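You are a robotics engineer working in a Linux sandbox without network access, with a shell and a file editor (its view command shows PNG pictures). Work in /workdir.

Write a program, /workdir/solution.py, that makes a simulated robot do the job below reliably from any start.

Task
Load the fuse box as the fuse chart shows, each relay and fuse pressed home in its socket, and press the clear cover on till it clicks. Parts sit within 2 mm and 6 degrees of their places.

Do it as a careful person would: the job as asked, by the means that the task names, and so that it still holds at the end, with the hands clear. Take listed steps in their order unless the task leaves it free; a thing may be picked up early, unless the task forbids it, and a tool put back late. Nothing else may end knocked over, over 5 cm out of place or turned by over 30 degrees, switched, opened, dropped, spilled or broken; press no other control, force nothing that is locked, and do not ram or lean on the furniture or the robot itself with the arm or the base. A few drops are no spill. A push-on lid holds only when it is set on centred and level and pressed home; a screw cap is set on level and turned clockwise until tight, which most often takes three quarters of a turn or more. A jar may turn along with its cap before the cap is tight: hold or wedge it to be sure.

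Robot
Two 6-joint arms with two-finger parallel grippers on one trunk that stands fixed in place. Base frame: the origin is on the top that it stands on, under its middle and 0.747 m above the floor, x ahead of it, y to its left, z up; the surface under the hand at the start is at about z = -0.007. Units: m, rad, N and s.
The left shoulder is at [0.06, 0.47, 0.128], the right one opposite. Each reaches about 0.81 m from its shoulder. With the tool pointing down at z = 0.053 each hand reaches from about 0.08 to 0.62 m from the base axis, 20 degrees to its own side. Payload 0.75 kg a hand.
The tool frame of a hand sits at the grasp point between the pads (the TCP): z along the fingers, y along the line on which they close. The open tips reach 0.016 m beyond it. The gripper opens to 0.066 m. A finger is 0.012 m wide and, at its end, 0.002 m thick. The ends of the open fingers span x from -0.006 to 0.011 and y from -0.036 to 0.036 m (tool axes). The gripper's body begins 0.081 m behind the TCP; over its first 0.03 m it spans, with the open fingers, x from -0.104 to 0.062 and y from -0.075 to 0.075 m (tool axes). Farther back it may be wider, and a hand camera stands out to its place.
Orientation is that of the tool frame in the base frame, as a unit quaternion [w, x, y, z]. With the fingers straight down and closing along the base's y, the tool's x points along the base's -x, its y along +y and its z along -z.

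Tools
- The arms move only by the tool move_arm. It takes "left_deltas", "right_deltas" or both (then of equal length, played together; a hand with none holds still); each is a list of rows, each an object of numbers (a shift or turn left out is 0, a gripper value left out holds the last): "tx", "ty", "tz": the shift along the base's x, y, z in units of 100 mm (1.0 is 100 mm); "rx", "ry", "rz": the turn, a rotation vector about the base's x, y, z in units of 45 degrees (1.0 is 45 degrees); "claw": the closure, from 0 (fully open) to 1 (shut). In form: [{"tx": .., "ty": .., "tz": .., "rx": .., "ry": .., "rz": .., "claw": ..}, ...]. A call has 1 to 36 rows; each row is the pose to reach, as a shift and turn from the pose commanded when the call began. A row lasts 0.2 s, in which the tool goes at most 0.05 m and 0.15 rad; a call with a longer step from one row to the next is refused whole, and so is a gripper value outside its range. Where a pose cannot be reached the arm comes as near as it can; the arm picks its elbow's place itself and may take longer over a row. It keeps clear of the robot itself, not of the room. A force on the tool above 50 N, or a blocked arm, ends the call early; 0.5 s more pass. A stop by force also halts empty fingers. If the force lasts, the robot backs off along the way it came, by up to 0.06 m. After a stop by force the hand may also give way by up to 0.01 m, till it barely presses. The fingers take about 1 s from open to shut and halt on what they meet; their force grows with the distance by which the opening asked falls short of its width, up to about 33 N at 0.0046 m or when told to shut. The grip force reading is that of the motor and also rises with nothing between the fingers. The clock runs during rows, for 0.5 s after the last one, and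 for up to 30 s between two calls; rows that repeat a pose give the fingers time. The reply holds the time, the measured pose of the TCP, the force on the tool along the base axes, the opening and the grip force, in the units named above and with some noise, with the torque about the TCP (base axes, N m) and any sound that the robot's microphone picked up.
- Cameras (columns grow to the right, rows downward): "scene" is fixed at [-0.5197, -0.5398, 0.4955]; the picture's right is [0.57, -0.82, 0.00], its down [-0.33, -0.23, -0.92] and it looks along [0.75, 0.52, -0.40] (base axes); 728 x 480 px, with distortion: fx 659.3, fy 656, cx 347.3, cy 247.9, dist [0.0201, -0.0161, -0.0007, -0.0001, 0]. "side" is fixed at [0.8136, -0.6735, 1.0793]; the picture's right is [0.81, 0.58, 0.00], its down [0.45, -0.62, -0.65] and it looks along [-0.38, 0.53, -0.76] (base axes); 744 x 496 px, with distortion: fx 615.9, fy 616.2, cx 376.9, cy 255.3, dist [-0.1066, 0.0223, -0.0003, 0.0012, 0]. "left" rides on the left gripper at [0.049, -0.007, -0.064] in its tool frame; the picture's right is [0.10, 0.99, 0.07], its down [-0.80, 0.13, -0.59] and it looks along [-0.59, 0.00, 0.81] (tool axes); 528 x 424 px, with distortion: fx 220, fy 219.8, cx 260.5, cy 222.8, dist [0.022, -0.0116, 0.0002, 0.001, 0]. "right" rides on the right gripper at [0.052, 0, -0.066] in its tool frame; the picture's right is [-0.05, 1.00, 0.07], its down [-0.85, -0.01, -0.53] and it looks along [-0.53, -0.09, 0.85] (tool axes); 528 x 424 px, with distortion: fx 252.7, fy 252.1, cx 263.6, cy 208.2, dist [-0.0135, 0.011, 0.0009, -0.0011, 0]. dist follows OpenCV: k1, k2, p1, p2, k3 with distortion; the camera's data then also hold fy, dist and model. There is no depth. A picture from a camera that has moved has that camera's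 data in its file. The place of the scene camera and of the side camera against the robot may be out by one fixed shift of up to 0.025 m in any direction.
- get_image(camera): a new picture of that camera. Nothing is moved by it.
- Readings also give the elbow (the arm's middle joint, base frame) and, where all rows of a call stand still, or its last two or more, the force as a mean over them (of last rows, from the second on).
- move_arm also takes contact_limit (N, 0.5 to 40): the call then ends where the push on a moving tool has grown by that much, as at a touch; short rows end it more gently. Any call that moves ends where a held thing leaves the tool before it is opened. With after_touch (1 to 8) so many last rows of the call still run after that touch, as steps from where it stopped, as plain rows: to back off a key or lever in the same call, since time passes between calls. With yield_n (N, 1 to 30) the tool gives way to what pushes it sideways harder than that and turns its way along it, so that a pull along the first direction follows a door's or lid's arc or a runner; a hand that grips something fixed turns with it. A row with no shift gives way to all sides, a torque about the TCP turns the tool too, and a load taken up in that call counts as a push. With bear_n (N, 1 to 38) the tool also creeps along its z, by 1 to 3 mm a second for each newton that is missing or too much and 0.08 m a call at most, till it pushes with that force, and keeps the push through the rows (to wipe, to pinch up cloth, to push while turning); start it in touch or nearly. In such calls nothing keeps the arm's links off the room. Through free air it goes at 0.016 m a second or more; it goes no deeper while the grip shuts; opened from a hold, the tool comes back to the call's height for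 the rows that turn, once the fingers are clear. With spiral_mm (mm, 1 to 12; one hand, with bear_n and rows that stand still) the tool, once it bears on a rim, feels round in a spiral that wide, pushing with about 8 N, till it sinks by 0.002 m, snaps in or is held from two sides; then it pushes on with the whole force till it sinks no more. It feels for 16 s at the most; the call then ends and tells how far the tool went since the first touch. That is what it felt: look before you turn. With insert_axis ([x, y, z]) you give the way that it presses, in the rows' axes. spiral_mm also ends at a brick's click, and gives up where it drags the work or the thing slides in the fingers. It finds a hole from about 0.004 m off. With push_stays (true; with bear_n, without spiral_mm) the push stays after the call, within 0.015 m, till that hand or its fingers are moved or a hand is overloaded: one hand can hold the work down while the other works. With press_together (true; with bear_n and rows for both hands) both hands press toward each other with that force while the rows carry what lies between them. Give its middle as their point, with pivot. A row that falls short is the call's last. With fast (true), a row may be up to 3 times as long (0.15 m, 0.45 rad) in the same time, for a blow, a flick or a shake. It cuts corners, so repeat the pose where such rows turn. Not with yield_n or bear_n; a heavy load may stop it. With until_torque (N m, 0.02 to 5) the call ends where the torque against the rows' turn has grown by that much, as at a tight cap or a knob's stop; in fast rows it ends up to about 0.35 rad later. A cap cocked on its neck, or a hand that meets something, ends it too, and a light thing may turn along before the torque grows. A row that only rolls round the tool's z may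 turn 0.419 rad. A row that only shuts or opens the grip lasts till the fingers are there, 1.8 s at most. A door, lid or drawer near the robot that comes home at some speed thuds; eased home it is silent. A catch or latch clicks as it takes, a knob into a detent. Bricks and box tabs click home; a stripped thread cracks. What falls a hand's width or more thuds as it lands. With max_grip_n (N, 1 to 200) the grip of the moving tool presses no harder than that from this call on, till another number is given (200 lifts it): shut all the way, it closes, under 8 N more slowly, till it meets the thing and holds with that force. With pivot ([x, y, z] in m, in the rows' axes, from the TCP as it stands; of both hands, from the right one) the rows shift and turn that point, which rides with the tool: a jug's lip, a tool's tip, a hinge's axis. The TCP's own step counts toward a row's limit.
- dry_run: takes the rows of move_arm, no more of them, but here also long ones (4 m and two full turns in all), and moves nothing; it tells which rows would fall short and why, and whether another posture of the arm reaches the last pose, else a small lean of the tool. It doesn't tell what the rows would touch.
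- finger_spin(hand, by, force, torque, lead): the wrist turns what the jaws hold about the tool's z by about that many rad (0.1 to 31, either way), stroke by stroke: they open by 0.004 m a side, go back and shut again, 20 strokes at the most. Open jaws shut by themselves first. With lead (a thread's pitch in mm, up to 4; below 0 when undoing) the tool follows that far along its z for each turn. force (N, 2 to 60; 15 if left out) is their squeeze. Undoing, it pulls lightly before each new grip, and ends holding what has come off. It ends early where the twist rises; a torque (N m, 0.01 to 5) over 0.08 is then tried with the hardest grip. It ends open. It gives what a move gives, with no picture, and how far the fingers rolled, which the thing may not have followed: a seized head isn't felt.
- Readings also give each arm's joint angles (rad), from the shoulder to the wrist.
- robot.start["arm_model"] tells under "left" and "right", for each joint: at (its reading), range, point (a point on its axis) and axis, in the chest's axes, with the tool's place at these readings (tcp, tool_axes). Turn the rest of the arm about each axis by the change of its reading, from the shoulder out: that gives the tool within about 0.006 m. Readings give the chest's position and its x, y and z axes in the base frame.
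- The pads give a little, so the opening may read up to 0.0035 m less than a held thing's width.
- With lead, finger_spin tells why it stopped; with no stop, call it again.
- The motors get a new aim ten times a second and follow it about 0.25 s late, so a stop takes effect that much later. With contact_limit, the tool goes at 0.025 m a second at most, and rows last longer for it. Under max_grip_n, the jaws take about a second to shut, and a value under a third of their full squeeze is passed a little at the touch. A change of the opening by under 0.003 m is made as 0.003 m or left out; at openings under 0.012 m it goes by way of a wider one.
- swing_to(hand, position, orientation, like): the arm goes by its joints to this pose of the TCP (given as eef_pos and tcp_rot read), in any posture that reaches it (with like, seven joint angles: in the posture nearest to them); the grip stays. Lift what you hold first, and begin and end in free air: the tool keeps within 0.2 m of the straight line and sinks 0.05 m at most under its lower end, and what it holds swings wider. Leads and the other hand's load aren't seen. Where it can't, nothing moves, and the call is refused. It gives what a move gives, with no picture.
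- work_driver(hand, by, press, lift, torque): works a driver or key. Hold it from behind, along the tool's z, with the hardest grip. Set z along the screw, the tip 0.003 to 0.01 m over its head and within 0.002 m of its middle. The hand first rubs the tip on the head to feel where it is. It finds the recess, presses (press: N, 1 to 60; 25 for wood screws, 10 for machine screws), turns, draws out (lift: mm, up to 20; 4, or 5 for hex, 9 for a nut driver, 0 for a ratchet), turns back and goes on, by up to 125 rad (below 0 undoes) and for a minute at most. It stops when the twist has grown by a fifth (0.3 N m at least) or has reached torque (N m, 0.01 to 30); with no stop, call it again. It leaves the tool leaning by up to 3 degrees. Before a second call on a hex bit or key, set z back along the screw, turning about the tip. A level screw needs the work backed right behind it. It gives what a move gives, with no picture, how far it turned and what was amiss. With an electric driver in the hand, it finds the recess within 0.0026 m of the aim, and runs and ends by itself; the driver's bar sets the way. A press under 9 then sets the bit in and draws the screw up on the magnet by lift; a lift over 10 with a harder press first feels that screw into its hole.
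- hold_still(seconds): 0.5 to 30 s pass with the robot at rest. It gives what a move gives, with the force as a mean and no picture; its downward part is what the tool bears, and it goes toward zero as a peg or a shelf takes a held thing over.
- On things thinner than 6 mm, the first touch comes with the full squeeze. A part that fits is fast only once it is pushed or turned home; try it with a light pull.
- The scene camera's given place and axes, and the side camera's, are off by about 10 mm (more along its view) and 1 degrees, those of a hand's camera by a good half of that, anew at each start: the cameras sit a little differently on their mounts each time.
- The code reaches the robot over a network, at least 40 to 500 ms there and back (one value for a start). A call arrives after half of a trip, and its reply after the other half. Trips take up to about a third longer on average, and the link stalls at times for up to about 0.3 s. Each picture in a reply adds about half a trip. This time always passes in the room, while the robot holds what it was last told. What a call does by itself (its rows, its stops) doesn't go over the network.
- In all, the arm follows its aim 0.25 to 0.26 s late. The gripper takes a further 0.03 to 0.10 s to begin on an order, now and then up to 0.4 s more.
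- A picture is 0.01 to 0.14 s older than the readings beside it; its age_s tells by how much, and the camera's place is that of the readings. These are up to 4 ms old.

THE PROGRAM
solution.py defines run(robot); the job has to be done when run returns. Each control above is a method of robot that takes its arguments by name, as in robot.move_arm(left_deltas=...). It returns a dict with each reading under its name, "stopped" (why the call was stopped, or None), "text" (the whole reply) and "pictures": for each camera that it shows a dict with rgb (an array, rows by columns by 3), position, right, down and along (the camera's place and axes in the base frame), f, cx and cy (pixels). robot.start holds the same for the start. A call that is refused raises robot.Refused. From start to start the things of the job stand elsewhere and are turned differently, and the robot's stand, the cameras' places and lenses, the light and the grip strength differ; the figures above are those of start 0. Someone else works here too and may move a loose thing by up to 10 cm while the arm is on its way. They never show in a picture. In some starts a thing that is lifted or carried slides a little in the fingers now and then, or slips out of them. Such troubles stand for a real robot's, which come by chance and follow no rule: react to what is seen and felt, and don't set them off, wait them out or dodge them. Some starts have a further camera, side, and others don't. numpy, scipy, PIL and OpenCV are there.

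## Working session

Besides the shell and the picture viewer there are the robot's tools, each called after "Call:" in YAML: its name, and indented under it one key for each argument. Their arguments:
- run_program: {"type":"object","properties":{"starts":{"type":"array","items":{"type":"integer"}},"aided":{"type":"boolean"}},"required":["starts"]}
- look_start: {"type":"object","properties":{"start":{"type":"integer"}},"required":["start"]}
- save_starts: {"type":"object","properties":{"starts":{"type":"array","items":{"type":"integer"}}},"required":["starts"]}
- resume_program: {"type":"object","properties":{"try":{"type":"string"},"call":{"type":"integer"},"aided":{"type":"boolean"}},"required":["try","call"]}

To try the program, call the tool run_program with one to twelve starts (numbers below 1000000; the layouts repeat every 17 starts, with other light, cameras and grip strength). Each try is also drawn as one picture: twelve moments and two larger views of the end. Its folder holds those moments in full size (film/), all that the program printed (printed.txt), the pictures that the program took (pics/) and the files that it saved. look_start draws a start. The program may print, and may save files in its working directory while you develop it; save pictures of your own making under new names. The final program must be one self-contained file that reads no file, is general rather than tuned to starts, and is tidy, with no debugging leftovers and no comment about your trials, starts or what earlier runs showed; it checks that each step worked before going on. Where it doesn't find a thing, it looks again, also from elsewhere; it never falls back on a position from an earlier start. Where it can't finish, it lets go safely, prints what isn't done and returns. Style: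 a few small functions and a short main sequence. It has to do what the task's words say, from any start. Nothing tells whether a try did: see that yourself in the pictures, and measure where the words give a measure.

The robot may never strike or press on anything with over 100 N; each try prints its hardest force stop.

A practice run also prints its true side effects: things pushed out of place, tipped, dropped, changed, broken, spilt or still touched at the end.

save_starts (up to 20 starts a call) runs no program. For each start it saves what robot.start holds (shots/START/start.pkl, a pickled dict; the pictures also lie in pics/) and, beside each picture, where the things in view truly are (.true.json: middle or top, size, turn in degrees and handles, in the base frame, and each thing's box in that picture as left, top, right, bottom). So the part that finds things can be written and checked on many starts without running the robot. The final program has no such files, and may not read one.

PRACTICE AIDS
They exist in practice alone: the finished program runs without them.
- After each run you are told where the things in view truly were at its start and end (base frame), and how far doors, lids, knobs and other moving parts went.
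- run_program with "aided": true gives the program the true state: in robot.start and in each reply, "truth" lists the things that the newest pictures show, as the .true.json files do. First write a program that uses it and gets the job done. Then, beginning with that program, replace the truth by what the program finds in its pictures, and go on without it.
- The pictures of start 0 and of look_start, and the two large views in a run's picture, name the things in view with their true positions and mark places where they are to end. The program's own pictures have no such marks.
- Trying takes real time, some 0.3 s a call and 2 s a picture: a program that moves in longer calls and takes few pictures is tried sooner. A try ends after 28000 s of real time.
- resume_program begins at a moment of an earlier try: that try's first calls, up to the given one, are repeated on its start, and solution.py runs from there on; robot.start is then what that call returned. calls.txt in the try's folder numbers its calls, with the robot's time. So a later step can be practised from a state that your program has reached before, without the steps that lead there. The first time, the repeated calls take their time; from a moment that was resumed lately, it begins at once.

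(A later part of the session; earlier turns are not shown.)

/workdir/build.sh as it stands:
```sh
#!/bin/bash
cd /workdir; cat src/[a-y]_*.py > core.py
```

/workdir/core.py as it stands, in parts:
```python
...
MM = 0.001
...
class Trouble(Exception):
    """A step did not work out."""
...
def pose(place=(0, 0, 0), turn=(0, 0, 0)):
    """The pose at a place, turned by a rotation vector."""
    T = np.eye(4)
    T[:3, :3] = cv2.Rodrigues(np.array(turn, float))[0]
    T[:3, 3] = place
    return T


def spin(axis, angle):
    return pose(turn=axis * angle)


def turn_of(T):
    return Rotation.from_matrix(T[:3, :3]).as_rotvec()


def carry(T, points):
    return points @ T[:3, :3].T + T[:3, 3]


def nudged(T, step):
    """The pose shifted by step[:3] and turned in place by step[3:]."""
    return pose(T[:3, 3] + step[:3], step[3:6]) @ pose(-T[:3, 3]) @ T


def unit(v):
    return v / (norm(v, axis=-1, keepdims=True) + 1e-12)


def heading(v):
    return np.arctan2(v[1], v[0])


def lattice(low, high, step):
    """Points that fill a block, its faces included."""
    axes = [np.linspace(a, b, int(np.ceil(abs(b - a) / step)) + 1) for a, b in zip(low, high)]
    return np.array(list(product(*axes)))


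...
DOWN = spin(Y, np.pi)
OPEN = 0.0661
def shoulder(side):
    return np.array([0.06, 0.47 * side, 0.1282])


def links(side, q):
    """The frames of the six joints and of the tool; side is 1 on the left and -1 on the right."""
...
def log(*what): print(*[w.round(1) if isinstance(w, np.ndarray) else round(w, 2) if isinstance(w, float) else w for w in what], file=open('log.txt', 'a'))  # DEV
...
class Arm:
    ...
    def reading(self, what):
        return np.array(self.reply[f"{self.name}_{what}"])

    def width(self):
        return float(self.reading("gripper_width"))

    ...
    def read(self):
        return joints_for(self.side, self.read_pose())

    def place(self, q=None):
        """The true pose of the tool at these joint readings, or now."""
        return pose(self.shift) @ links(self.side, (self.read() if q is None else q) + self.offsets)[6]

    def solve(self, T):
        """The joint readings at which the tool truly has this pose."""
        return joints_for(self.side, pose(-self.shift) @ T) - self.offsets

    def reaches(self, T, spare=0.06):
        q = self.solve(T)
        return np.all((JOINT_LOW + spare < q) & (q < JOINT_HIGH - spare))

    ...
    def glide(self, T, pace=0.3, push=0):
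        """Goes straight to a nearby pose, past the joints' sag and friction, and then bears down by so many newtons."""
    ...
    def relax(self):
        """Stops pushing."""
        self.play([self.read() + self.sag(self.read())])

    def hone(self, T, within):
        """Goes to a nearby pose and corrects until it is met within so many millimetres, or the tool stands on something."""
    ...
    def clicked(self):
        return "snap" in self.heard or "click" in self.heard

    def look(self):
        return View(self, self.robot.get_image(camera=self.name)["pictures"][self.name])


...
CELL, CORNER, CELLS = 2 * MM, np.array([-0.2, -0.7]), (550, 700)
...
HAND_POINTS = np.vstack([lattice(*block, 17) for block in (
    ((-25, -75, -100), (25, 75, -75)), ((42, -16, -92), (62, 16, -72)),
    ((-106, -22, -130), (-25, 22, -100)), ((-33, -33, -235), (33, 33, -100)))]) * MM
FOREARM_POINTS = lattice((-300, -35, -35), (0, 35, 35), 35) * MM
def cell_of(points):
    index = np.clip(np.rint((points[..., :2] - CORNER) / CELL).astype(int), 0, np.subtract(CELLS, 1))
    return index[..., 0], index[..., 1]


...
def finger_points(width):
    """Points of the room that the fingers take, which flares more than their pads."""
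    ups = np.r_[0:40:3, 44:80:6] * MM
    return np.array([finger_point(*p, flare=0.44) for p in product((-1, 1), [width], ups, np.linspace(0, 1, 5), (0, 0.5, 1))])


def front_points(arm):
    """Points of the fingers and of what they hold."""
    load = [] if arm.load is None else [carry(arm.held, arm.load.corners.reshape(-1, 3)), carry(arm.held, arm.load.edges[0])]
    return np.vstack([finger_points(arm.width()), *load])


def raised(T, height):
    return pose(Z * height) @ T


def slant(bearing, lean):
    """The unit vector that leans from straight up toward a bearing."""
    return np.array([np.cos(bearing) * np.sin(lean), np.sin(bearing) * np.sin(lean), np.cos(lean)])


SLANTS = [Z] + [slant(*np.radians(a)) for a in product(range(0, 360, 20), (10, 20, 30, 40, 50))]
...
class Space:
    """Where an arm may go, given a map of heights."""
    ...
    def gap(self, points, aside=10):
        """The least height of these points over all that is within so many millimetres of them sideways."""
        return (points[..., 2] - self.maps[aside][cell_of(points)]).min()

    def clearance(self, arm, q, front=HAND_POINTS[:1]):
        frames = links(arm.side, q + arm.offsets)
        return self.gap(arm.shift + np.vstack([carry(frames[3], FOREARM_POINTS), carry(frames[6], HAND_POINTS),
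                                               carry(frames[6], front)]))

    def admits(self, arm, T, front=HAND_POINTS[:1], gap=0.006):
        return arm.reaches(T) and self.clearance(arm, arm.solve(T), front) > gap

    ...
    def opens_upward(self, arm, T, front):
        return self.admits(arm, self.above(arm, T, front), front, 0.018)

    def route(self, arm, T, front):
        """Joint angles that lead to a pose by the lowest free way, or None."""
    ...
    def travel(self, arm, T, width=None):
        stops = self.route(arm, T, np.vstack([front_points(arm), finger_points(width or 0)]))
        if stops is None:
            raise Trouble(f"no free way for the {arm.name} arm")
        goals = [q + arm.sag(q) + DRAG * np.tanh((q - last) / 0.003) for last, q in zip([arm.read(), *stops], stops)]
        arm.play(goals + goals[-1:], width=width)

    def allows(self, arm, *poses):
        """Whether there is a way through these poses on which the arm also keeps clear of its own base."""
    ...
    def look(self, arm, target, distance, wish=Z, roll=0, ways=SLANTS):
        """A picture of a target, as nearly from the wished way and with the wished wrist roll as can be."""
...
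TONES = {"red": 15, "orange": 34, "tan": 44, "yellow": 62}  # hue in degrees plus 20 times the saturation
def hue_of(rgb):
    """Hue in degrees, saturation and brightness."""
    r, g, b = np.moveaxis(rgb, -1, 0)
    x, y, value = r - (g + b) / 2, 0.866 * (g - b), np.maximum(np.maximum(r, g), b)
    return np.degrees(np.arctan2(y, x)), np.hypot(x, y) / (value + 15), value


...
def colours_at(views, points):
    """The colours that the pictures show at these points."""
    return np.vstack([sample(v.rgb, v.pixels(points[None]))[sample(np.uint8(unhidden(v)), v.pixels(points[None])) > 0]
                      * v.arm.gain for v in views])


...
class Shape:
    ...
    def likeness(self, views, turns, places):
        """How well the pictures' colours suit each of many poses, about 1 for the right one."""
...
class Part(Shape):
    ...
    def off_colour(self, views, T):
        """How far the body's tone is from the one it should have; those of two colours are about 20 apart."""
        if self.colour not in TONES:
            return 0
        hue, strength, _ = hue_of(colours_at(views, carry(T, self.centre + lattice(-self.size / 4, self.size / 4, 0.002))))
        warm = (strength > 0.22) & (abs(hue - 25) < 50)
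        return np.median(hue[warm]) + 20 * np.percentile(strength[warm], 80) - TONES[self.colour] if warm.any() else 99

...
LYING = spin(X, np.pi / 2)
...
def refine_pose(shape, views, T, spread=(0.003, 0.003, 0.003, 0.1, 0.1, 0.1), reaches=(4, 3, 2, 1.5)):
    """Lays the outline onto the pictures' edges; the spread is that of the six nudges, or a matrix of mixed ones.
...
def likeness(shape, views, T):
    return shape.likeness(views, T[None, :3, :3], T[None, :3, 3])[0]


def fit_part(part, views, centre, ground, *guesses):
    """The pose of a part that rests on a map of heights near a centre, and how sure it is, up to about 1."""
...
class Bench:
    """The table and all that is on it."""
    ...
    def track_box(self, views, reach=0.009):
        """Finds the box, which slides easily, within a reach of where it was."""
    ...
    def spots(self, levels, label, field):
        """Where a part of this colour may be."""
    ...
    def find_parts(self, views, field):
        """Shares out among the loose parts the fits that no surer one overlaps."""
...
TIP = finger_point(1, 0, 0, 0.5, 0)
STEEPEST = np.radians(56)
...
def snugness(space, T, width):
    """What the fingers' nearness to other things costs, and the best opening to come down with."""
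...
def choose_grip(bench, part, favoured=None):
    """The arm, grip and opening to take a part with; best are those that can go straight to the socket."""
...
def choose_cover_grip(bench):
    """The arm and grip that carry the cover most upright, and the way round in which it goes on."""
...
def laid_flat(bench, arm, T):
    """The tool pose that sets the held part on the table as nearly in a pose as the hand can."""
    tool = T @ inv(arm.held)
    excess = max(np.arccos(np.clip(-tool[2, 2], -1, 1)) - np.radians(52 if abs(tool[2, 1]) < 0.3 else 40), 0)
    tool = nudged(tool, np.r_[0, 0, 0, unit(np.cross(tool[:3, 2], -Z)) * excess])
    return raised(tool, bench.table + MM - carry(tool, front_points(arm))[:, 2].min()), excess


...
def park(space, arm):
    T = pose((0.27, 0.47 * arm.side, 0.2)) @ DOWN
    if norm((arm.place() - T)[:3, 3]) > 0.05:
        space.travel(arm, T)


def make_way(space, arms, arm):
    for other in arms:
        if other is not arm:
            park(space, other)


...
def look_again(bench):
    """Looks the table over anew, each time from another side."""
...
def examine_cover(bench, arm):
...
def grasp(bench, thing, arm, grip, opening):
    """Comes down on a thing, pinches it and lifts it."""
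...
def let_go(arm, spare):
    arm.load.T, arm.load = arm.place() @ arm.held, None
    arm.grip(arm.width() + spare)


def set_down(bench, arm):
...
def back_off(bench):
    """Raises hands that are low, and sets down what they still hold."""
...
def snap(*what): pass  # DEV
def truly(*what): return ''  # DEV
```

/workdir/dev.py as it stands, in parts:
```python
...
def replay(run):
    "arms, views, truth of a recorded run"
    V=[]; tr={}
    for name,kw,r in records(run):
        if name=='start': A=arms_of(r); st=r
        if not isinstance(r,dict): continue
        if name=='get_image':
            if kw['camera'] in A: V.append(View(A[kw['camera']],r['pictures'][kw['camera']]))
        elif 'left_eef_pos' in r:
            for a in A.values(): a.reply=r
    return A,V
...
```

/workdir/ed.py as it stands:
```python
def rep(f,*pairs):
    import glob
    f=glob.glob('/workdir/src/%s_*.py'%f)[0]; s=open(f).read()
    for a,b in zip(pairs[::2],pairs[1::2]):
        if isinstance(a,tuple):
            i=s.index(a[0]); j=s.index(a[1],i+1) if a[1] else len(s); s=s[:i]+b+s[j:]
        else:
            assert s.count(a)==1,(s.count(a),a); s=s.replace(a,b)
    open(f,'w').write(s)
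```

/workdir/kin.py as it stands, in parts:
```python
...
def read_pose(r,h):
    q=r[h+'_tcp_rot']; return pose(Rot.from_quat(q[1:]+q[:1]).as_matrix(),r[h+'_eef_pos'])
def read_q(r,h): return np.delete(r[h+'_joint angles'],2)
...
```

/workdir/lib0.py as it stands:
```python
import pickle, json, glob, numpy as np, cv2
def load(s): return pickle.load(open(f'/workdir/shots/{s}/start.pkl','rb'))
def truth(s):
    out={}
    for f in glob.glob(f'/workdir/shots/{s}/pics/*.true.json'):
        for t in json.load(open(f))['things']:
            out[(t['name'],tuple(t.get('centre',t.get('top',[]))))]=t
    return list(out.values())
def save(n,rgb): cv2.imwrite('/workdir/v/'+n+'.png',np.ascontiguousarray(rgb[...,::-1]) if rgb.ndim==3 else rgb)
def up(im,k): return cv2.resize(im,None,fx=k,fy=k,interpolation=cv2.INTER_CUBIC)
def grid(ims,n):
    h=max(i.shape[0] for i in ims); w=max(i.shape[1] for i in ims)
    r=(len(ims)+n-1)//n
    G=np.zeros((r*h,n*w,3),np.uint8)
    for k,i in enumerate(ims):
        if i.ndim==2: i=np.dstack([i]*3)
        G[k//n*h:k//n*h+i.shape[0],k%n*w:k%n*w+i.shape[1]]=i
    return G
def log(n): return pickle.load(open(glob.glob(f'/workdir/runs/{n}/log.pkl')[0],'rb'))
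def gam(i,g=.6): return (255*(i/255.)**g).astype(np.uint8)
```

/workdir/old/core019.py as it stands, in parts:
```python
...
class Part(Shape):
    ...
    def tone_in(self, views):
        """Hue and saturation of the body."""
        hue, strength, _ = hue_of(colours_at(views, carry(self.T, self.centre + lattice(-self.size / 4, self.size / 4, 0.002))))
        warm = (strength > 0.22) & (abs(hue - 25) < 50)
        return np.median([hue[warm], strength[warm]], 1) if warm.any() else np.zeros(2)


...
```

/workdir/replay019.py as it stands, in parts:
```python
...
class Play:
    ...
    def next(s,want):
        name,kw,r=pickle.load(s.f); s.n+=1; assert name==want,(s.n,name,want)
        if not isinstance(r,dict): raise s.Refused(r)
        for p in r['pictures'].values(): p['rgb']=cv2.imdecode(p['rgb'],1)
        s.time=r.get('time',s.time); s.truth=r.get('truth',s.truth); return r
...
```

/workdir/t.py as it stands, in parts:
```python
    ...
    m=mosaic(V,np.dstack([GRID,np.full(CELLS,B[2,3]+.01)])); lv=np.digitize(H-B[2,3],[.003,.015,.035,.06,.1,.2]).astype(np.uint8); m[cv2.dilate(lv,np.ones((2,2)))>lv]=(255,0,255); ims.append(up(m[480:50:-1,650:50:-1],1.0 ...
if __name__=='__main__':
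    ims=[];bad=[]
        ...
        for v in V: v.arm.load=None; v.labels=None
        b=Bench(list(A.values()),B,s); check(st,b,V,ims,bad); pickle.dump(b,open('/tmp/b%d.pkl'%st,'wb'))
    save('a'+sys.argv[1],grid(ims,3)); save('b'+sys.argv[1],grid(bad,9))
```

```bash
cd /workdir && python - <<'EOF'
import glob,re,numpy as np
H=[];C=[];B=[]
for d in glob.glob('runs/01[89]*/log.txt'):
    for l in open(d):
        m=re.match(r'(\w.*?) ([\d.]+) call (\d+)',l)
        if m: nm=m[1]
        w=l.split()
        if l.startswith('  hover'): (C if nm=='cover' else H).append((float(w[1]),float(w[2])))
        if l.startswith('  box'): B.append(float(w[-2]))
H=np.array(H); print(np.histogram(H[:,0],np.arange(0,1.01,.1))[0],sorted(map(tuple,H[H[:,0]<.35].tolist())),'\n',sorted(C)[:8],np.histogram(B,np.arange(0,1.01,.05))[0])
EOF
cat > e1.py <<'EOF'
from ed import rep
rep('b','self.told, self.load, self.held, self.heard = self.read(), None, None, ""','self.told, self.load, self.held, self.hang, self.heard = self.read(), None, None, None, ""')
rep('e',
('    def off_colour','    def spill'),
'''    def tone_in(self, views, T):
        hue, strength, _ = hue_of(colours_at(views, carry(T, self.centre + lattice(-self.size / 4, self.size / 4, 0.002))))
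        warm = (strength > 0.22) & (abs(hue - 25) < 50) & (self.colour in TONES)
        return np.median(hue[warm]) + 20 * np.percentile(strength[warm], 80) if warm.any() else 0

''',
'''        self.centre = Z * self.size[2] / 2''','''        self.centre, self.tone, self.compared = Z * self.size[2] / 2, TONES.get(colour, 0), colour not in TONES''')
rep('f',
'(part.off_colour(fit.views, fit.T) / 22)**2)','((fit.tone - part.tone) / 35)**2)',
'part.off_colour(kept[j].views, part.T)','kept[j].tone - part.tone',
'like, near))','like, like.tone_in(near, T)))','like views")','like tone")',
'''        self.arms, self.scale, self.table, self.doubted, self.rounds = arms, scale, box[2, 3], [], 0
''','''        self.arms, self.scale, self.table, self.random = arms, scale, box[2, 3], np.random.default_rng(0)
        self.doubted, self.stale, self.rounds, self.setbacks = [], False, 0, 0
''',
'''    def take_stock(self, views):''','''    def whim(self):
        """Noise for the costs of choices, so that one that has failed is not made over and over."""
        return self.random.normal() * min(self.setbacks, 4)

    def take_stock(self, views):''',
'''        self.find_parts(views, field)
''','''        self.find_parts(views, field)
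        self.stale = False
''',
'''        if share < 0.3:
''','''        if share < 0.4:
            self.stale = True
''')
rep('g',
'(0.45, 0.43, 0.34)','(0.45, 0.43, 0.25)',
('def seat_for','def snugness'),
'''def seat_for(bench, space, arm, part, held, spare=1):
    """The way round in which a part held like this can be stuck into its socket with some room to spare, or None."""
    fingers = finger_points(part.size[0] + 0.003)
    for turn in (np.eye(4), spin(Z, np.pi)):
        T = bench.box.T @ part.socket @ turn @ pose(Z * 0.003 * (1 - spare)) @ inv(held)
        if (abs(held[1, 0]) > 0.95 and -T[2, 2] > np.cos(STEEPEST + 0.05 * (1 - spare)) and space.admits(arm, T, gap=0.003)
                and space.gap(carry(T, fingers), 0) > 0 and space.opens_upward(arm, raised(T, part.blade), fingers)):
            return turn
    return None


''',
'cost += grip.cost + T[2, 2] + 3 * abs(T[2, 1])','cost += grip.cost + T[2, 2] + 3 * abs(T[2, 1]) + 0.2 * bench.whim()',
('    costs -= 15',None),
'''    costs += [0.02 * bench.whim() - 15 * min(room, 0.05) for room in free[free > 0.03]]
    for spot in spots[np.argsort(costs)]:
        options = []
        for yaw, flip in product(np.radians(np.arange(0, 360, 20)), (0, np.pi)):
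            T = pose(spot, Z * yaw) @ LYING
            tool, excess = laid_flat(bench, arm, T @ spin(Z, flip))
            if excess < 1.2 and roomy(space, arm, tool, arm.width()) and space.opens_upward(arm, tool, front_points(arm)):
                able = [other is not arm for other, grip in takers
                        if all(roomy(space, other, T @ spin(Y, a) @ grip.T, grip.width) for a in (-0.12, 0.12))]
                if able:
                    effort = 3 * excess + min(able) + 0.2 * abs(arm.solve(tool) - arm.read()).max()
                    options.append((effort + 2 / len(able) + 0.1 * bench.whim(), tool))
        for _, tool in sorted(options, key=lambda option: option[0])[:2]:
            if space.allows(arm, space.above(arm, tool, front_points(arm)), tool):
                return tool
    raise Trouble(f"no place to set the {part.name} down")


''',
'def choose_rest','''def roomy(space, arm, T, width):
    """Whether the hand is at ease with its fingers open at a pose on the table."""
    return (space.admits(arm, T, gap=0.011) and arm.reaches(raised(T, 0.05), 0.12)
            and space.gap(carry(T, finger_points(width + 0.014)), 10) > -MM)


def choose_rest''')
rep('h',
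('def examine(','def examine_cover'),
'''def examine(bench, part):
    """Finds a part's pose from close by, from sides where nothing is in the way; gives the arm that looked and the tone."""
    arm, space, centre, views = choose_grip(bench, part)[0], bench.space(), carry(part.T, part.centre), []
    make_way(space, bench.arms, arm)
    others = bench.space(part)
    ways = [way for way in SLANTS if others.gap(centre + way * np.arange(6, 120, 3)[:, None] * MM, 4) > 0] or SLANTS
    out = heading(centre - shoulder(arm.side)) + 0.3 * bench.whim()
    for bearing in (1.6, -1.6, 3.1, 0):
        views.append(space.look(arm, centre, 0.14, slant(out + bearing, 0.45), ways=ways))
        if len(views) > 1:
            T, sure = fit_part(part, views, centre, bench.ground, part.T)
            log('  examine', sure, (T - part.T)[:3, 3] * 1e3, T[2, :3] * 100, 'z', (carry(T, part.centre)[2] - bench.table - part.size[1] / 2) * 1e3)  # DEV
            if not 0.1 < sure < 0.65:
                break
    snap('examine', views, part, T)  # DEV
    tone = part.tone_in(views, T)
    nearest = min((other for other in bench.parts if other.looks == part.looks), key=lambda other: abs(other.tone - tone))
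    if sure < 0.38 or part.compared and nearest.colour != part.colour:
        bench.doubted.append((part.name, centre))
        bench.stale = True
        raise Trouble(f"the {part.name} is not where it was seen")
    part.T = T
    return arm, tone


def compare_colours(bench, kin):
    """Tells red, orange, tan and yellow fuses apart by seeing all of them from close by."""
    found = sorted(((examine(bench, part)[1], part.T) for part in kin), key=lambda seen: seen[0])
    log('  tones', [round(f[0]) for f in found])  # DEV
    for part, (tone, T) in zip(sorted(kin, key=lambda part: part.tone), found):
        part.tone, part.T, part.compared = tone, T, True


''',
'''    cover.T = cover.rest = T if share > 0.4 else None
    if cover.T is None:
        raise Trouble("the cover is not where it was seen")
''','''    if share < 0.4:
        bench.stale = True
        raise Trouble("the cover is not where it was seen")
    cover.T = cover.rest = T
''',
('def inspect','def grasp'),
'''def height_in_socket(bench, part, views):
    """How far the pictures show a part to stand above its seat; infinite if it is not upright in its socket."""
    seat = bench.box.T @ part.socket
    fits = [refine_pose(part, views, raised(seat, height), (MM, MM, 0.002, 0.05, 0.05, 0.03))
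            for height in np.linspace(0, part.blade, 4)]
    sure, T = max((((share + likeness(part, views, T)) / 2, T) for T, share in fits), key=lambda fit: fit[0])
    off = inv(seat) @ T
    log('  seat', part.name, sure, off[:3, 3] * 1e3, np.degrees(turn_of(off)), truly(views[0].arm, part, seat)); snap('seat', views, part, T)  # DEV
    return off[2, 3] if sure > 0.25 and norm(off[:2, 3]) < 0.002 and off[2, 2] > 0.97 else np.inf


def look_at_box(bench, place):
    space, arm = bench.space(), min(bench.arms, key=lambda arm: norm(place - shoulder(arm.side)))
    make_way(space, bench.arms, arm)
    views = [space.look(arm, place, 0.17, slant(heading(-bench.box.T[:, 1]) + bearing, 0.7)) for bearing in (-0.7, 0.7, 3)]
    bench.track_box(views)
    return views


def look_with_other_hand(bench, arm):
    """A picture of what an arm holds, from the far side."""
    frames, heights = links(arm.side, arm.read() + arm.offsets), np.zeros(CELLS, np.float32)
    points = np.vstack([carry(frames[3], FOREARM_POINTS), carry(frames[6], HAND_POINTS)])
    np.maximum.at(heights, cell_of(points), points[:, 2])
    space = Space(np.maximum(ndimage.maximum_filter(heights, 21), bench.space().maps[0]))
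    other = next(other for other in bench.arms if other is not arm)
    view = space.look(other, carry(arm.place(), TIP), 0.18, slant(heading(arm.place()[:3, 2] + Y * other.side / 2), 0.8))
    park(space, other)
    return view


# ---------------------------------------------------------------- handling things

def check_hold(arm, view):
    """Notes how the held thing sits in the fingers.

    The picture only shows a shift across the line of sight; a big one is taken for a slide the way that the thing hung.
    """
    thing, tool = arm.load, arm.place(view.q)
    T = tool @ arm.held
    across = unit(np.cross(tool[:3, 1], carry(T, thing.centre) - view.T[:3, 3]))
    spread = np.diag([2e-4] * 3 + [0.003] * 3) + np.pad(0.002 * np.outer(across, across), (0, 3))
    fits = [refine_pose(thing, [view], pose(across * d) @ T, spread, (4, 2.5, 1.5)) for d in np.arange(-8, 9, 2) * MM]
    seen, share = max(fits, key=lambda fit: fit[1] + likeness(thing, [view], fit[0]) - 30 * norm((fit[0] - T)[:3, 3]))
    shift = (seen - T)[:3, 3] @ across
    ways = unit(np.linspace(tool[:3, :3] @ arm.hang, -Z, 7))
    slide = min((way * shift / (way @ across) for way in ways), key=lambda s: abs(norm(s) - 0.0035) + 0.006 * (s @ ways[3] < 0))
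    slide = across * shift / 2 if abs(shift) < MM else slide if norm(slide) < 0.012 else across * shift
    arm.held, arm.hang = inv(tool) @ pose(slide) @ T, -tool[2, :3]
    log('  hold', share, shift * 1e3, T[:3, :3].T @ slide * 1e3, 'SLID' * int(abs(shift) > MM), truly(arm, thing, tool @ arm.held)); snap('hold', [view], thing, tool @ arm.held)  # DEV
    if arm.width() < 0.002 or share < 0.2:
        raise Trouble(f"the {thing.name} is no longer held as it was")


''',
'''    if likeness(thing, [view], now) < -0.3:
''','''    if share + likeness(thing, [view], now) / 4 < 0.2:
''',
'(0.0005,) * 3 + (0.01,) * 3, (5, 3, 2))','(0.0005,) * 3 + (0.003,) * 3, (5, 3, 2))',
'''    if not -0.004 < arm.width() - grip.width < 0.002:''','''    if not -0.004 - thing.blade * (grip.axis == 2) < arm.width() - grip.width < 0.002:''',
'arm.load, thing.T = thing, None','arm.load, arm.hang, thing.T = thing, -T[2, :3], None',
'''    arm.load.T, arm.load = arm.place() @ arm.held, None
''','''    arm.relax()
    arm.load.T, arm.load = arm.place() @ arm.held, None
''',
('def bear_down','def back_off'),
'''def bear_down(arm, T):
    """Lowers the tool through a pose and presses harder and harder, unless it stays up there; tells how far it sank."""
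    arm.heard, depth = "", 0.003
    with suppress(Trouble):
        for push in (0, 12, 22, 31, 39):
            arm.glide(raised(T, -depth - 0.002), 0.2, push)
            depth = (T - arm.place())[2, 3]
            log('  push', push, (arm.place() - T)[:3, 3] * 1e3, arm.reading('contact_force'), arm.heard)  # DEV
            if arm.clicked() or push > 20 and depth < 0.0012 or norm(arm.reading("contact_force")) > 38:
                break
    arm.relax()
    return depth


def insert(bench, arm, turn):
    """Sets the held thing into its place, and lets go once it has clicked or is seen to stand in its slots."""
    thing, space = arm.load, bench.space()

    def tool_at(box, height):
        return raised(box @ thing.socket @ turn, thing.blade + height) @ inv(arm.held)

    above = space.above(arm, tool_at(bench.box.T, 0), front_points(arm))
    space.travel(arm, above)
    views = [arm.look()]
    check_hold(arm, views[0])
    box = bench.track_box(views)
    for aside in np.array([(0, 0, 0), (0, 0, 0), (0, 1.6, 0), (0, -1.6, 0)]) * MM:
        arm.glide(tool_at(box @ pose(aside), 0.007), 0.4)
        view = arm.look()
        check_hold(arm, view)
        box, views = bench.track_box([view, *views], 0.0045 if views else 0.012), []
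        arm.hone(tool_at(box @ pose(aside), 0.003), (0.6, 0.6, 3))
        D = inv(box @ thing.socket @ turn) @ arm.place() @ arm.held; log('  over', D[:3, 3] * 1e3 - Z * thing.blade * 1e3, np.degrees(turn_of(D)), truly(arm, bench.box, box))  # DEV
        sunk = bear_down(arm, tool_at(box @ pose(aside), 0)) > 0.002
        thing.seated = thing.home = arm.clicked()
        if sunk and not thing.home and thing is not bench.cover:
            pair = [arm.look(), look_with_other_hand(bench, arm)]
            bench.track_box(pair, 0.012)
            thing.seated = height_in_socket(bench, thing, pair) < thing.blade - 0.0017
        if thing.seated:
            let_go(arm, 0.008 if "fuse" in thing.name else 0.005)
            return arm.glide(above, 0.4)
        snap('rim', [arm.look()], thing, arm.place() @ arm.held); log('  rim', truly(arm, thing, raised(box @ thing.socket, thing.blade)), truly(arm, bench.box, box))  # DEV
    raise Trouble(f"the {thing.name} did not go into its place")


def press(bench, part):
    """Presses with the shut fingertips across the head of a part that stands in its socket."""
    space, seat = bench.space(), bench.box.T @ part.socket
    for lean, roll, arm in product(np.radians(sorted(range(-40, 41, 8), key=abs)), (np.pi / 2, -np.pi / 2), bench.arms):
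        T = seat @ pose(Z * part.size[2], Y * lean) @ spin(Z, roll) @ DOWN @ pose(-TIP)
        if space.admits(arm, T) and arm.reaches(raised(T, 0.05), 0.15):
            make_way(space, bench.arms, arm)
            space.travel(arm, raised(T, 0.05), 0)
            arm.hone(raised(T, part.blade / 2 + 0.005), (1, 1, 3))
            log('  press', arm.name, np.degrees(lean))  # DEV
            bear_down(arm, raised(T, part.blade))
            part.home = arm.clicked()
            arm.glide(raised(T, 0.05), 0.4)
            break
    if not part.home:
        height = height_in_socket(bench, part, look_at_box(bench, carry(seat, part.centre)))
        part.home = height < 0.0012
        part.seated = part.home or height < part.blade - 0.0017 and bench.setbacks % 3 < 2


''',
'''        if arm.width() < 0.002:
            arm.load = None
''','''        if arm.width() < 0.002:
            arm.load = None
''',
('def load_part','def finish'),
'''def load_part(bench, part):
    """Takes a part to its socket, or to a free spot if it needs another grip first."""
    kin = [other for other in bench.parts if other.looks == part.looks]
    if bench.stale or part.T is None or not part.compared and any(other.T is None for other in kin):
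        return look_again(bench)
    if not part.compared:
        compare_colours(bench, kin)
    arm, grip, opening = choose_grip(bench, part, examine(bench, part)[0])
    grasp(bench, part, arm, grip, opening)
    turn = seat_for(bench, bench.space(), arm, part, arm.held, 0)
    if turn is None:
        set_down(bench, arm)
    else:
        insert(bench, arm, turn)


def load_cover(bench, cover):
    if bench.stale or cover.T is None:
        return look_again(bench)
    examine_cover(bench, choose_cover_grip(bench)[0])
    arm, grip, turn = choose_cover_grip(bench)
    grasp(bench, cover, arm, grip, 0.03)
    insert(bench, arm, turn)


def bring_home(bench, thing, load):
    """Works at a thing until it has clicked home or is seen to be down."""
    for attempt in range(TRIES):
        if thing.home:
            return
        bench.setbacks = max(attempt - 1, 0)
        try:
            log(thing.name, bench.arms[0].robot.time, 'call', bench.arms[0].robot.n)  # DEV
            back_off(bench)
            (press if thing.seated else load)(bench, thing)
        except (Trouble, bench.arms[0].robot.Refused) as trouble:
            log('  TROUBLE', trouble)  # DEV


TRIES = 14


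''',
'''    bench.rounds += 1
''','''    bench.rounds += 1
    log('  again')  # DEV
''')
EOF
python e1.py && ./build.sh
cat > tp.py <<'EOF'
"planner test on saved benches"
from dev import *
import glob
class Kin:
    class Refused(Exception): pass
    def dry_run(s,**k): return {'text':''}
def setq(a,q,w=None):
    T=links(a.side,q)[6]; a.reply=dict(a.reply); a.told=q
    a.reply[a.name+'_eef_pos']=T[:3,3]; a.reply[a.name+'_tcp_rot']=np.roll(Rotation.from_matrix(T[:3,:3]).as_quat(),1)
    if w is not None: a.reply[a.name+'_gripper_width']=w
def parked(b):
    for a in b.arms: a.robot=Kin(); a.load=None; setq(a,a.solve(pose((0.27,0.47*a.side,0.2))@DOWN),OPEN)
def fresh(st):
    f=glob.glob('/tmp/b%d.pkl'%st) or sorted(glob.glob('runs/*_start%d/s[0-9][0-9].pkl'%st)); o=pickle.load(open(f[-1],'rb'))
    b=Bench(o.arms,o.box.T,o.scale); b.fixed,b.ground,b.bare=o.fixed,o.ground,o.bare; b.cover.T=b.cover.rest=o.cover.T
    for p,q in zip(b.parts,o.parts): p.T=q.T
    return b
def carry_test(b,arm,p,g,turn=None):
    T=p.T@g.T; sp=b.space(p); arm.held=inv(g.T); arm.load=p; p.T=None; setq(arm,arm.solve(T),g.width); setq(arm,arm.solve(sp.above(arm,T,front_points(arm))))
    if turn is None: turn=seat_for(b,sp,arm,p,arm.held,0)
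    if turn is None: return None
    S=raised(b.box.T@p.socket@turn,p.blade)@g.T; front=np.vstack([front_points(arm),finger_points(0)]); A=sp.above(arm,S,front_points(arm))
    ok=sp.route(arm,A,front) is not None
    return ('!' if (inv(b.box.T)@S)[1,2]>0 else '^')+'%.0f'%np.degrees(np.arccos(-S[2,2]))+('' if ok else ' NOWAY(%.0f %.0f)'%(sp.clearance(arm,arm.read(),front)*1e3,sp.clearance(arm,arm.solve(A),front)*1e3))
core.log=lambda *a: None
if __name__=='__main__':
  for st in map(int,sys.argv[1:]):
    b=fresh(st); t0=time.time(); res=[]
    for p in b.parts:
        s=''
        if p.T is None: s='none'
        else:
          try:
            for k in range(4):
                parked(b); arm,g,op=choose_grip(b,p); T=p.T@g.T; sn=snugness(b.space(p),T,g.width)[0]
                s+=arm.name[0]+('' if g.T[2,0]>0 else 'A')+('%d'%g.axis if g.axis else '')+('(%.0f,%.0f)'%(g.cost,sn) if g.cost+sn>1.5 else '')
                r=carry_test(b,arm,p,g)
                if r: s+=r; break
                T=choose_rest(b,arm); P=T@arm.held; s+='>'
                for _ in range(3): P=nudged(P,np.r_[0,0,0,np.cross(P[:3,1]*np.sign(P[2,1]),Z)])
                P[2,3]=b.table+p.size[1]/2; p.T=P
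          except Trouble as e: s+=str(e)
        p.seated=True; p.T=b.box.T@p.socket; res.append(s)
    try: parked(b); arm,g,turn=choose_cover_grip(b); res.append('cover '+arm.name[0]+carry_test(b,arm,b.cover,g,turn))
    except Trouble as e: res.append(str(e))
    print(st,round(time.time()-t0),' '.join(res).replace('55',''))
EOF
export OMP_NUM_THREADS=1; (python tp.py 0 1 2 3 5 6 7 8 > /tmp/o1 2>&1 & python tp.py 9 10 11 12 14 15 16 > /tmp/o2 2>&1; wait); cat /tmp/o1 /tmp/o2
```

```text
[  0   8   8  14  17  63 100  87  43   6] [(0.1, 0.66), (0.11, -0.78), (0.11, 0.62), (0.13, 0.38), (0.17, 0.16), (0.18, 0.14), (0.19, -0.75), (0.19, 0.62), (0.21, -0.1), (0.21, 0.85), (0.24, 0.2), (0.24, 0.3), (0.27, 0.83), (0.29, 0.3), (0.29, 0.41), (0.3, 0.26), (0.31, -0.55), (0.32, 0.67), (0.33, -0.75), (0.33, 0.16), (0.34, -0.68), (0.34, -0.03)] 
 [(0.26, 0.28), (0.28, 0.32), (0.33, 0.28), (0.34, 0.31), (0.35, 0.28), (0.39, 0.32), (0.44, 0.28), (0.44, 0.34)] [  0   3  19   9  10  17   8   9   8   8  16  76 121 185  69  73  32   3
   1   0]
0 13 l>l! l>l! l! r>r! l! l! l>l! r! l! l>l! rA2(5,0)>l! r>l! l! r!50 r>r!50 r>l!50 cover r!10
1 75 l>l^ l(1,3)^40 lA>l! l! l>r! l!45 l!50 l!50 l!50 l>r! rno place to set the red small fuse down rno place to set the green small fuse down rA2(5,0)no place to set the blue small fuse down lA(4,0)>r! r! r!45 cover r!0 NOWAY(35 22)
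2 11 l^ l>l! l! l! l>l! l>l! l! l>l! l! l! rA!45 r>r!45 l!35 l!45 l>l!45 r>r! cover r!5 NOWAY(36 22)
3 16 l! l! l>l! l! l>r!50 l! l>l! l>l! l>l! l>r! r>l!40 r!40 l>l!40 r>r! r>r! r>r! cover r!0 NOWAY(35 22)
5 19 l>l^ l>l! l>l! r^25 l!45 l>l! rA2(5,0)>r! l! l! lA2(5,0)>l! rA>l!40 r!35 r>l!40 r!40 r! r>r! cover l!0 NOWAY(35 22)
6 13 l>l! l! l! l>l! l(2,0)>l! l!40 l! l>l! l>l! l! r!40 r>r!45 r!45 r>r!45 r! r>r! cover r^0 NOWAY(36 22)
7 35 lA^ NOWAY(35 0) l>l! l!35 l! l>l! l^30 l>l! l! l! l>l! r!45 l!50 lA2(5,0)>l!50 r!50 rA2(5,0)>r! rA>r! cover r!5
8 12 l! l! l! lA2(5,0)>r! l>l! l! l! l! l! r>r! r!50 r>r!50 l(4,8)>l!50 r>r!50 r!40 r(-0,4)!50 cover r!5
9 43 l^ l(4,0)>l^ lA>l^ l>l^ l^ lno place to set the orange large fuse down lno place to set the yellow large fuse down lno place to set the blue large fuse down lAno place to set the green large fuse down l^35 r^20 rA^35 the blue small fuse cannot be gripped where it lies rno place to set the tan small fuse down rno place to set the yellow small fuse down lno place to set the red small fuse down cover r^10
10 43 l(2,0)^ l^ l^ r!45 l(2,0)>l^ l>r! l>r! r>r!40 l(2,1)>r!40 l^35 rA2(5,0)>r! rA! r>r!40 r>r!40 rno place to set the yellow small fuse down rA(2,2)no place to set the red small fuse down cover r^35
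11 11 l! l! l! l! l! l! l! l>l! l! l! r>l! r>l! r>l! r>l! r^25 r>l! cover r!5
12 17 l^ l^ l^ l>l^ l(1,2)! l! l! lA! l>l!45 l>l!40 r>l! rA2(8,1)>l! l! l>lA!50 l^25 lno place to set the red small fuse down cover r!15
14 19 l^45 l! l! l>r^45 l>r! l>l!40 l>l!40 l>l!40 r>r! r>r! rno place to set the red small fuse down r(1,2)no place to set the green small fuse down r! r>r! r>r! r>r! cover r!0 NOWAY(36 21)
15 21 l! l(4,0)>l! l>l! l>l!45 l!45 l! l>l! l! lA! lA2(5,0)>l!40 r>l! r>l! r>l! l>l! r!35 rno place to set the red small fuse down cover r!0 NOWAY(35 22)
16 13 l! l>l! l!40 l>l! l>l! l>l! l>l! l! none l! r>r! l! r! r! r>r! rA2(5,0)>r! cover r!5 NOWAY(35 22)
```

```bash
cd /workdir && ls && wc -l src/*.py && cat ex.py && cat build.sh
```

```text
__pycache__
a.py
att.py
b2.pkl
b8.pkl
ba0.pkl
ba1.pkl
ba7.pkl
boxba.py
build.sh
cal0.py
cal1.py
cd.py
cd2.py
core.py
dev.py
dims.py
ds.py
e1.py
ed.py
ex.py
fing0.py
kin.py
lag.py
lg.sh
lib0.py
log.txt
mk.py
old
pic.py
pics
prep.py
pv.py
rd.py
rec.py
replay019.py
rim.py
rim2.py
rim3.py
runs
shots
sm.py
solution.py
src
start0
sv.py
t.py
tc.py
tp.py
tr.py
v
vis0.py
  111 src/a_geometry.py
  182 src/b_arm.py
  158 src/c_box.py
  120 src/d_room.py
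  228 src/e_parts.py
  217 src/f_bench.py
  128 src/g_plan.py
  340 src/h_do.py
 1484 total
"experiment helpers"
import sys; sys.path.insert(0,'/workdir')
from dev import *
from rec import Rec
import os
def attach(robot,f):
    b=pickle.load(open(f,'rb')); r=Rec(robot); r.n=b.calls; r.G=getattr(b,'G',None)
    for a in b.arms:
        a.robot=r
        if 'left_eef_pos' in robot.start: a.reply=robot.start
    return b,r
def keep(b):
    r=b.arms[0].robot; b.calls=r.n
    for a in b.arms: a.robot=None
    b.fixed=np.float32(b.fixed); b.ground=np.float32(b.ground)
    pickle.dump(b,open('s%d.pkl'%r.n,'wb'))
    for a in b.arms: a.robot=r
def snap(tag,views,shape,T):
    os.makedirs('snaps',exist_ok=True)
    for k,v in enumerate(views):
        uv=v.pixels(carry(T,shape.corners.reshape(-1,3))); n=int(np.clip(np.ptp(uv,axis=0).max()*1.7,40,420))
        u=(uv.min(0)+uv.max(0))/2
        if n==420: n,u=528,np.array([264,212])
        im=overlay(v,[shape.outline(v,T)[0]],u,(n,n),max(1,320/n))
        n=getattr(v.arm.robot,'n',0); cv2.putText(im,'%d %s'%(n,tag),(2,16),0,.6,(255,255,0),2); cv2.imwrite('snaps/%04d_%s%d.jpg'%(n,tag,k),im[...,::-1])
core.snap=snap

def true_box(r):
    t=[t for t in r.truth or [] if t['name']=='fuse box']
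    return pose(t[0]['centre'][:2]+[t[0]['foot_top_z'][0]],Z*np.radians(t[0]['yaw'])) if t else None
def anchor(b):
    r=b.arms[0].robot
    if true_box(r) is not None: b.G=r.G=b.box.T@inv(true_box(r))
def truly(arm,thing,T):
    r=arm.robot
    if getattr(r,'G',None) is None or not r.truth or isinstance(thing,Cover): return ''
    if not isinstance(thing,Part): return '| box %s'%((inv(T)@r.G@true_box(r))[:3,3]*1e3).round().astype(int) if true_box(r) is not None else ''
    c=Z*(thing.size[2]-thing.blade)/2; t=min(r.truth,key=lambda t:norm(carry(inv(T)@r.G,np.array(t['centre']))-c)); d=carry(inv(T)@r.G,np.array(t['centre']))-c
    return '| true %s tilt %d/%d'%((d*1e3).round().astype(int),t['tilt'],np.degrees(np.arccos(T[2,2]))+.5) if norm(d)<.025 else '| none'
core.truly=truly
def full(robot,resume=None):
    if resume: b,r=attach(robot,resume)
    else:
        r=Rec(robot); b=set_up([Arm(r,h) for h in ('left','right')]); anchor(b); keep(b)
    try:
        for p in b.parts:
            if not p.home:
                try: bring_home(b,p,load_part)
                except Trouble as t: print(t)
                keep(b)
        inspect(b,[p for p in b.parts if p.seated]); keep(b)
        bring_home(b,b.cover,load_cover); inspect(b,[b.cover])
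    except Trouble as t: print(t)
    finish(b); keep(b); print('not home:',[p.name for p in (*b.parts,b.cover) if not p.home])
#!/bin/bash
cd /workdir; cat src/[a-y]_*.py > core.py
```

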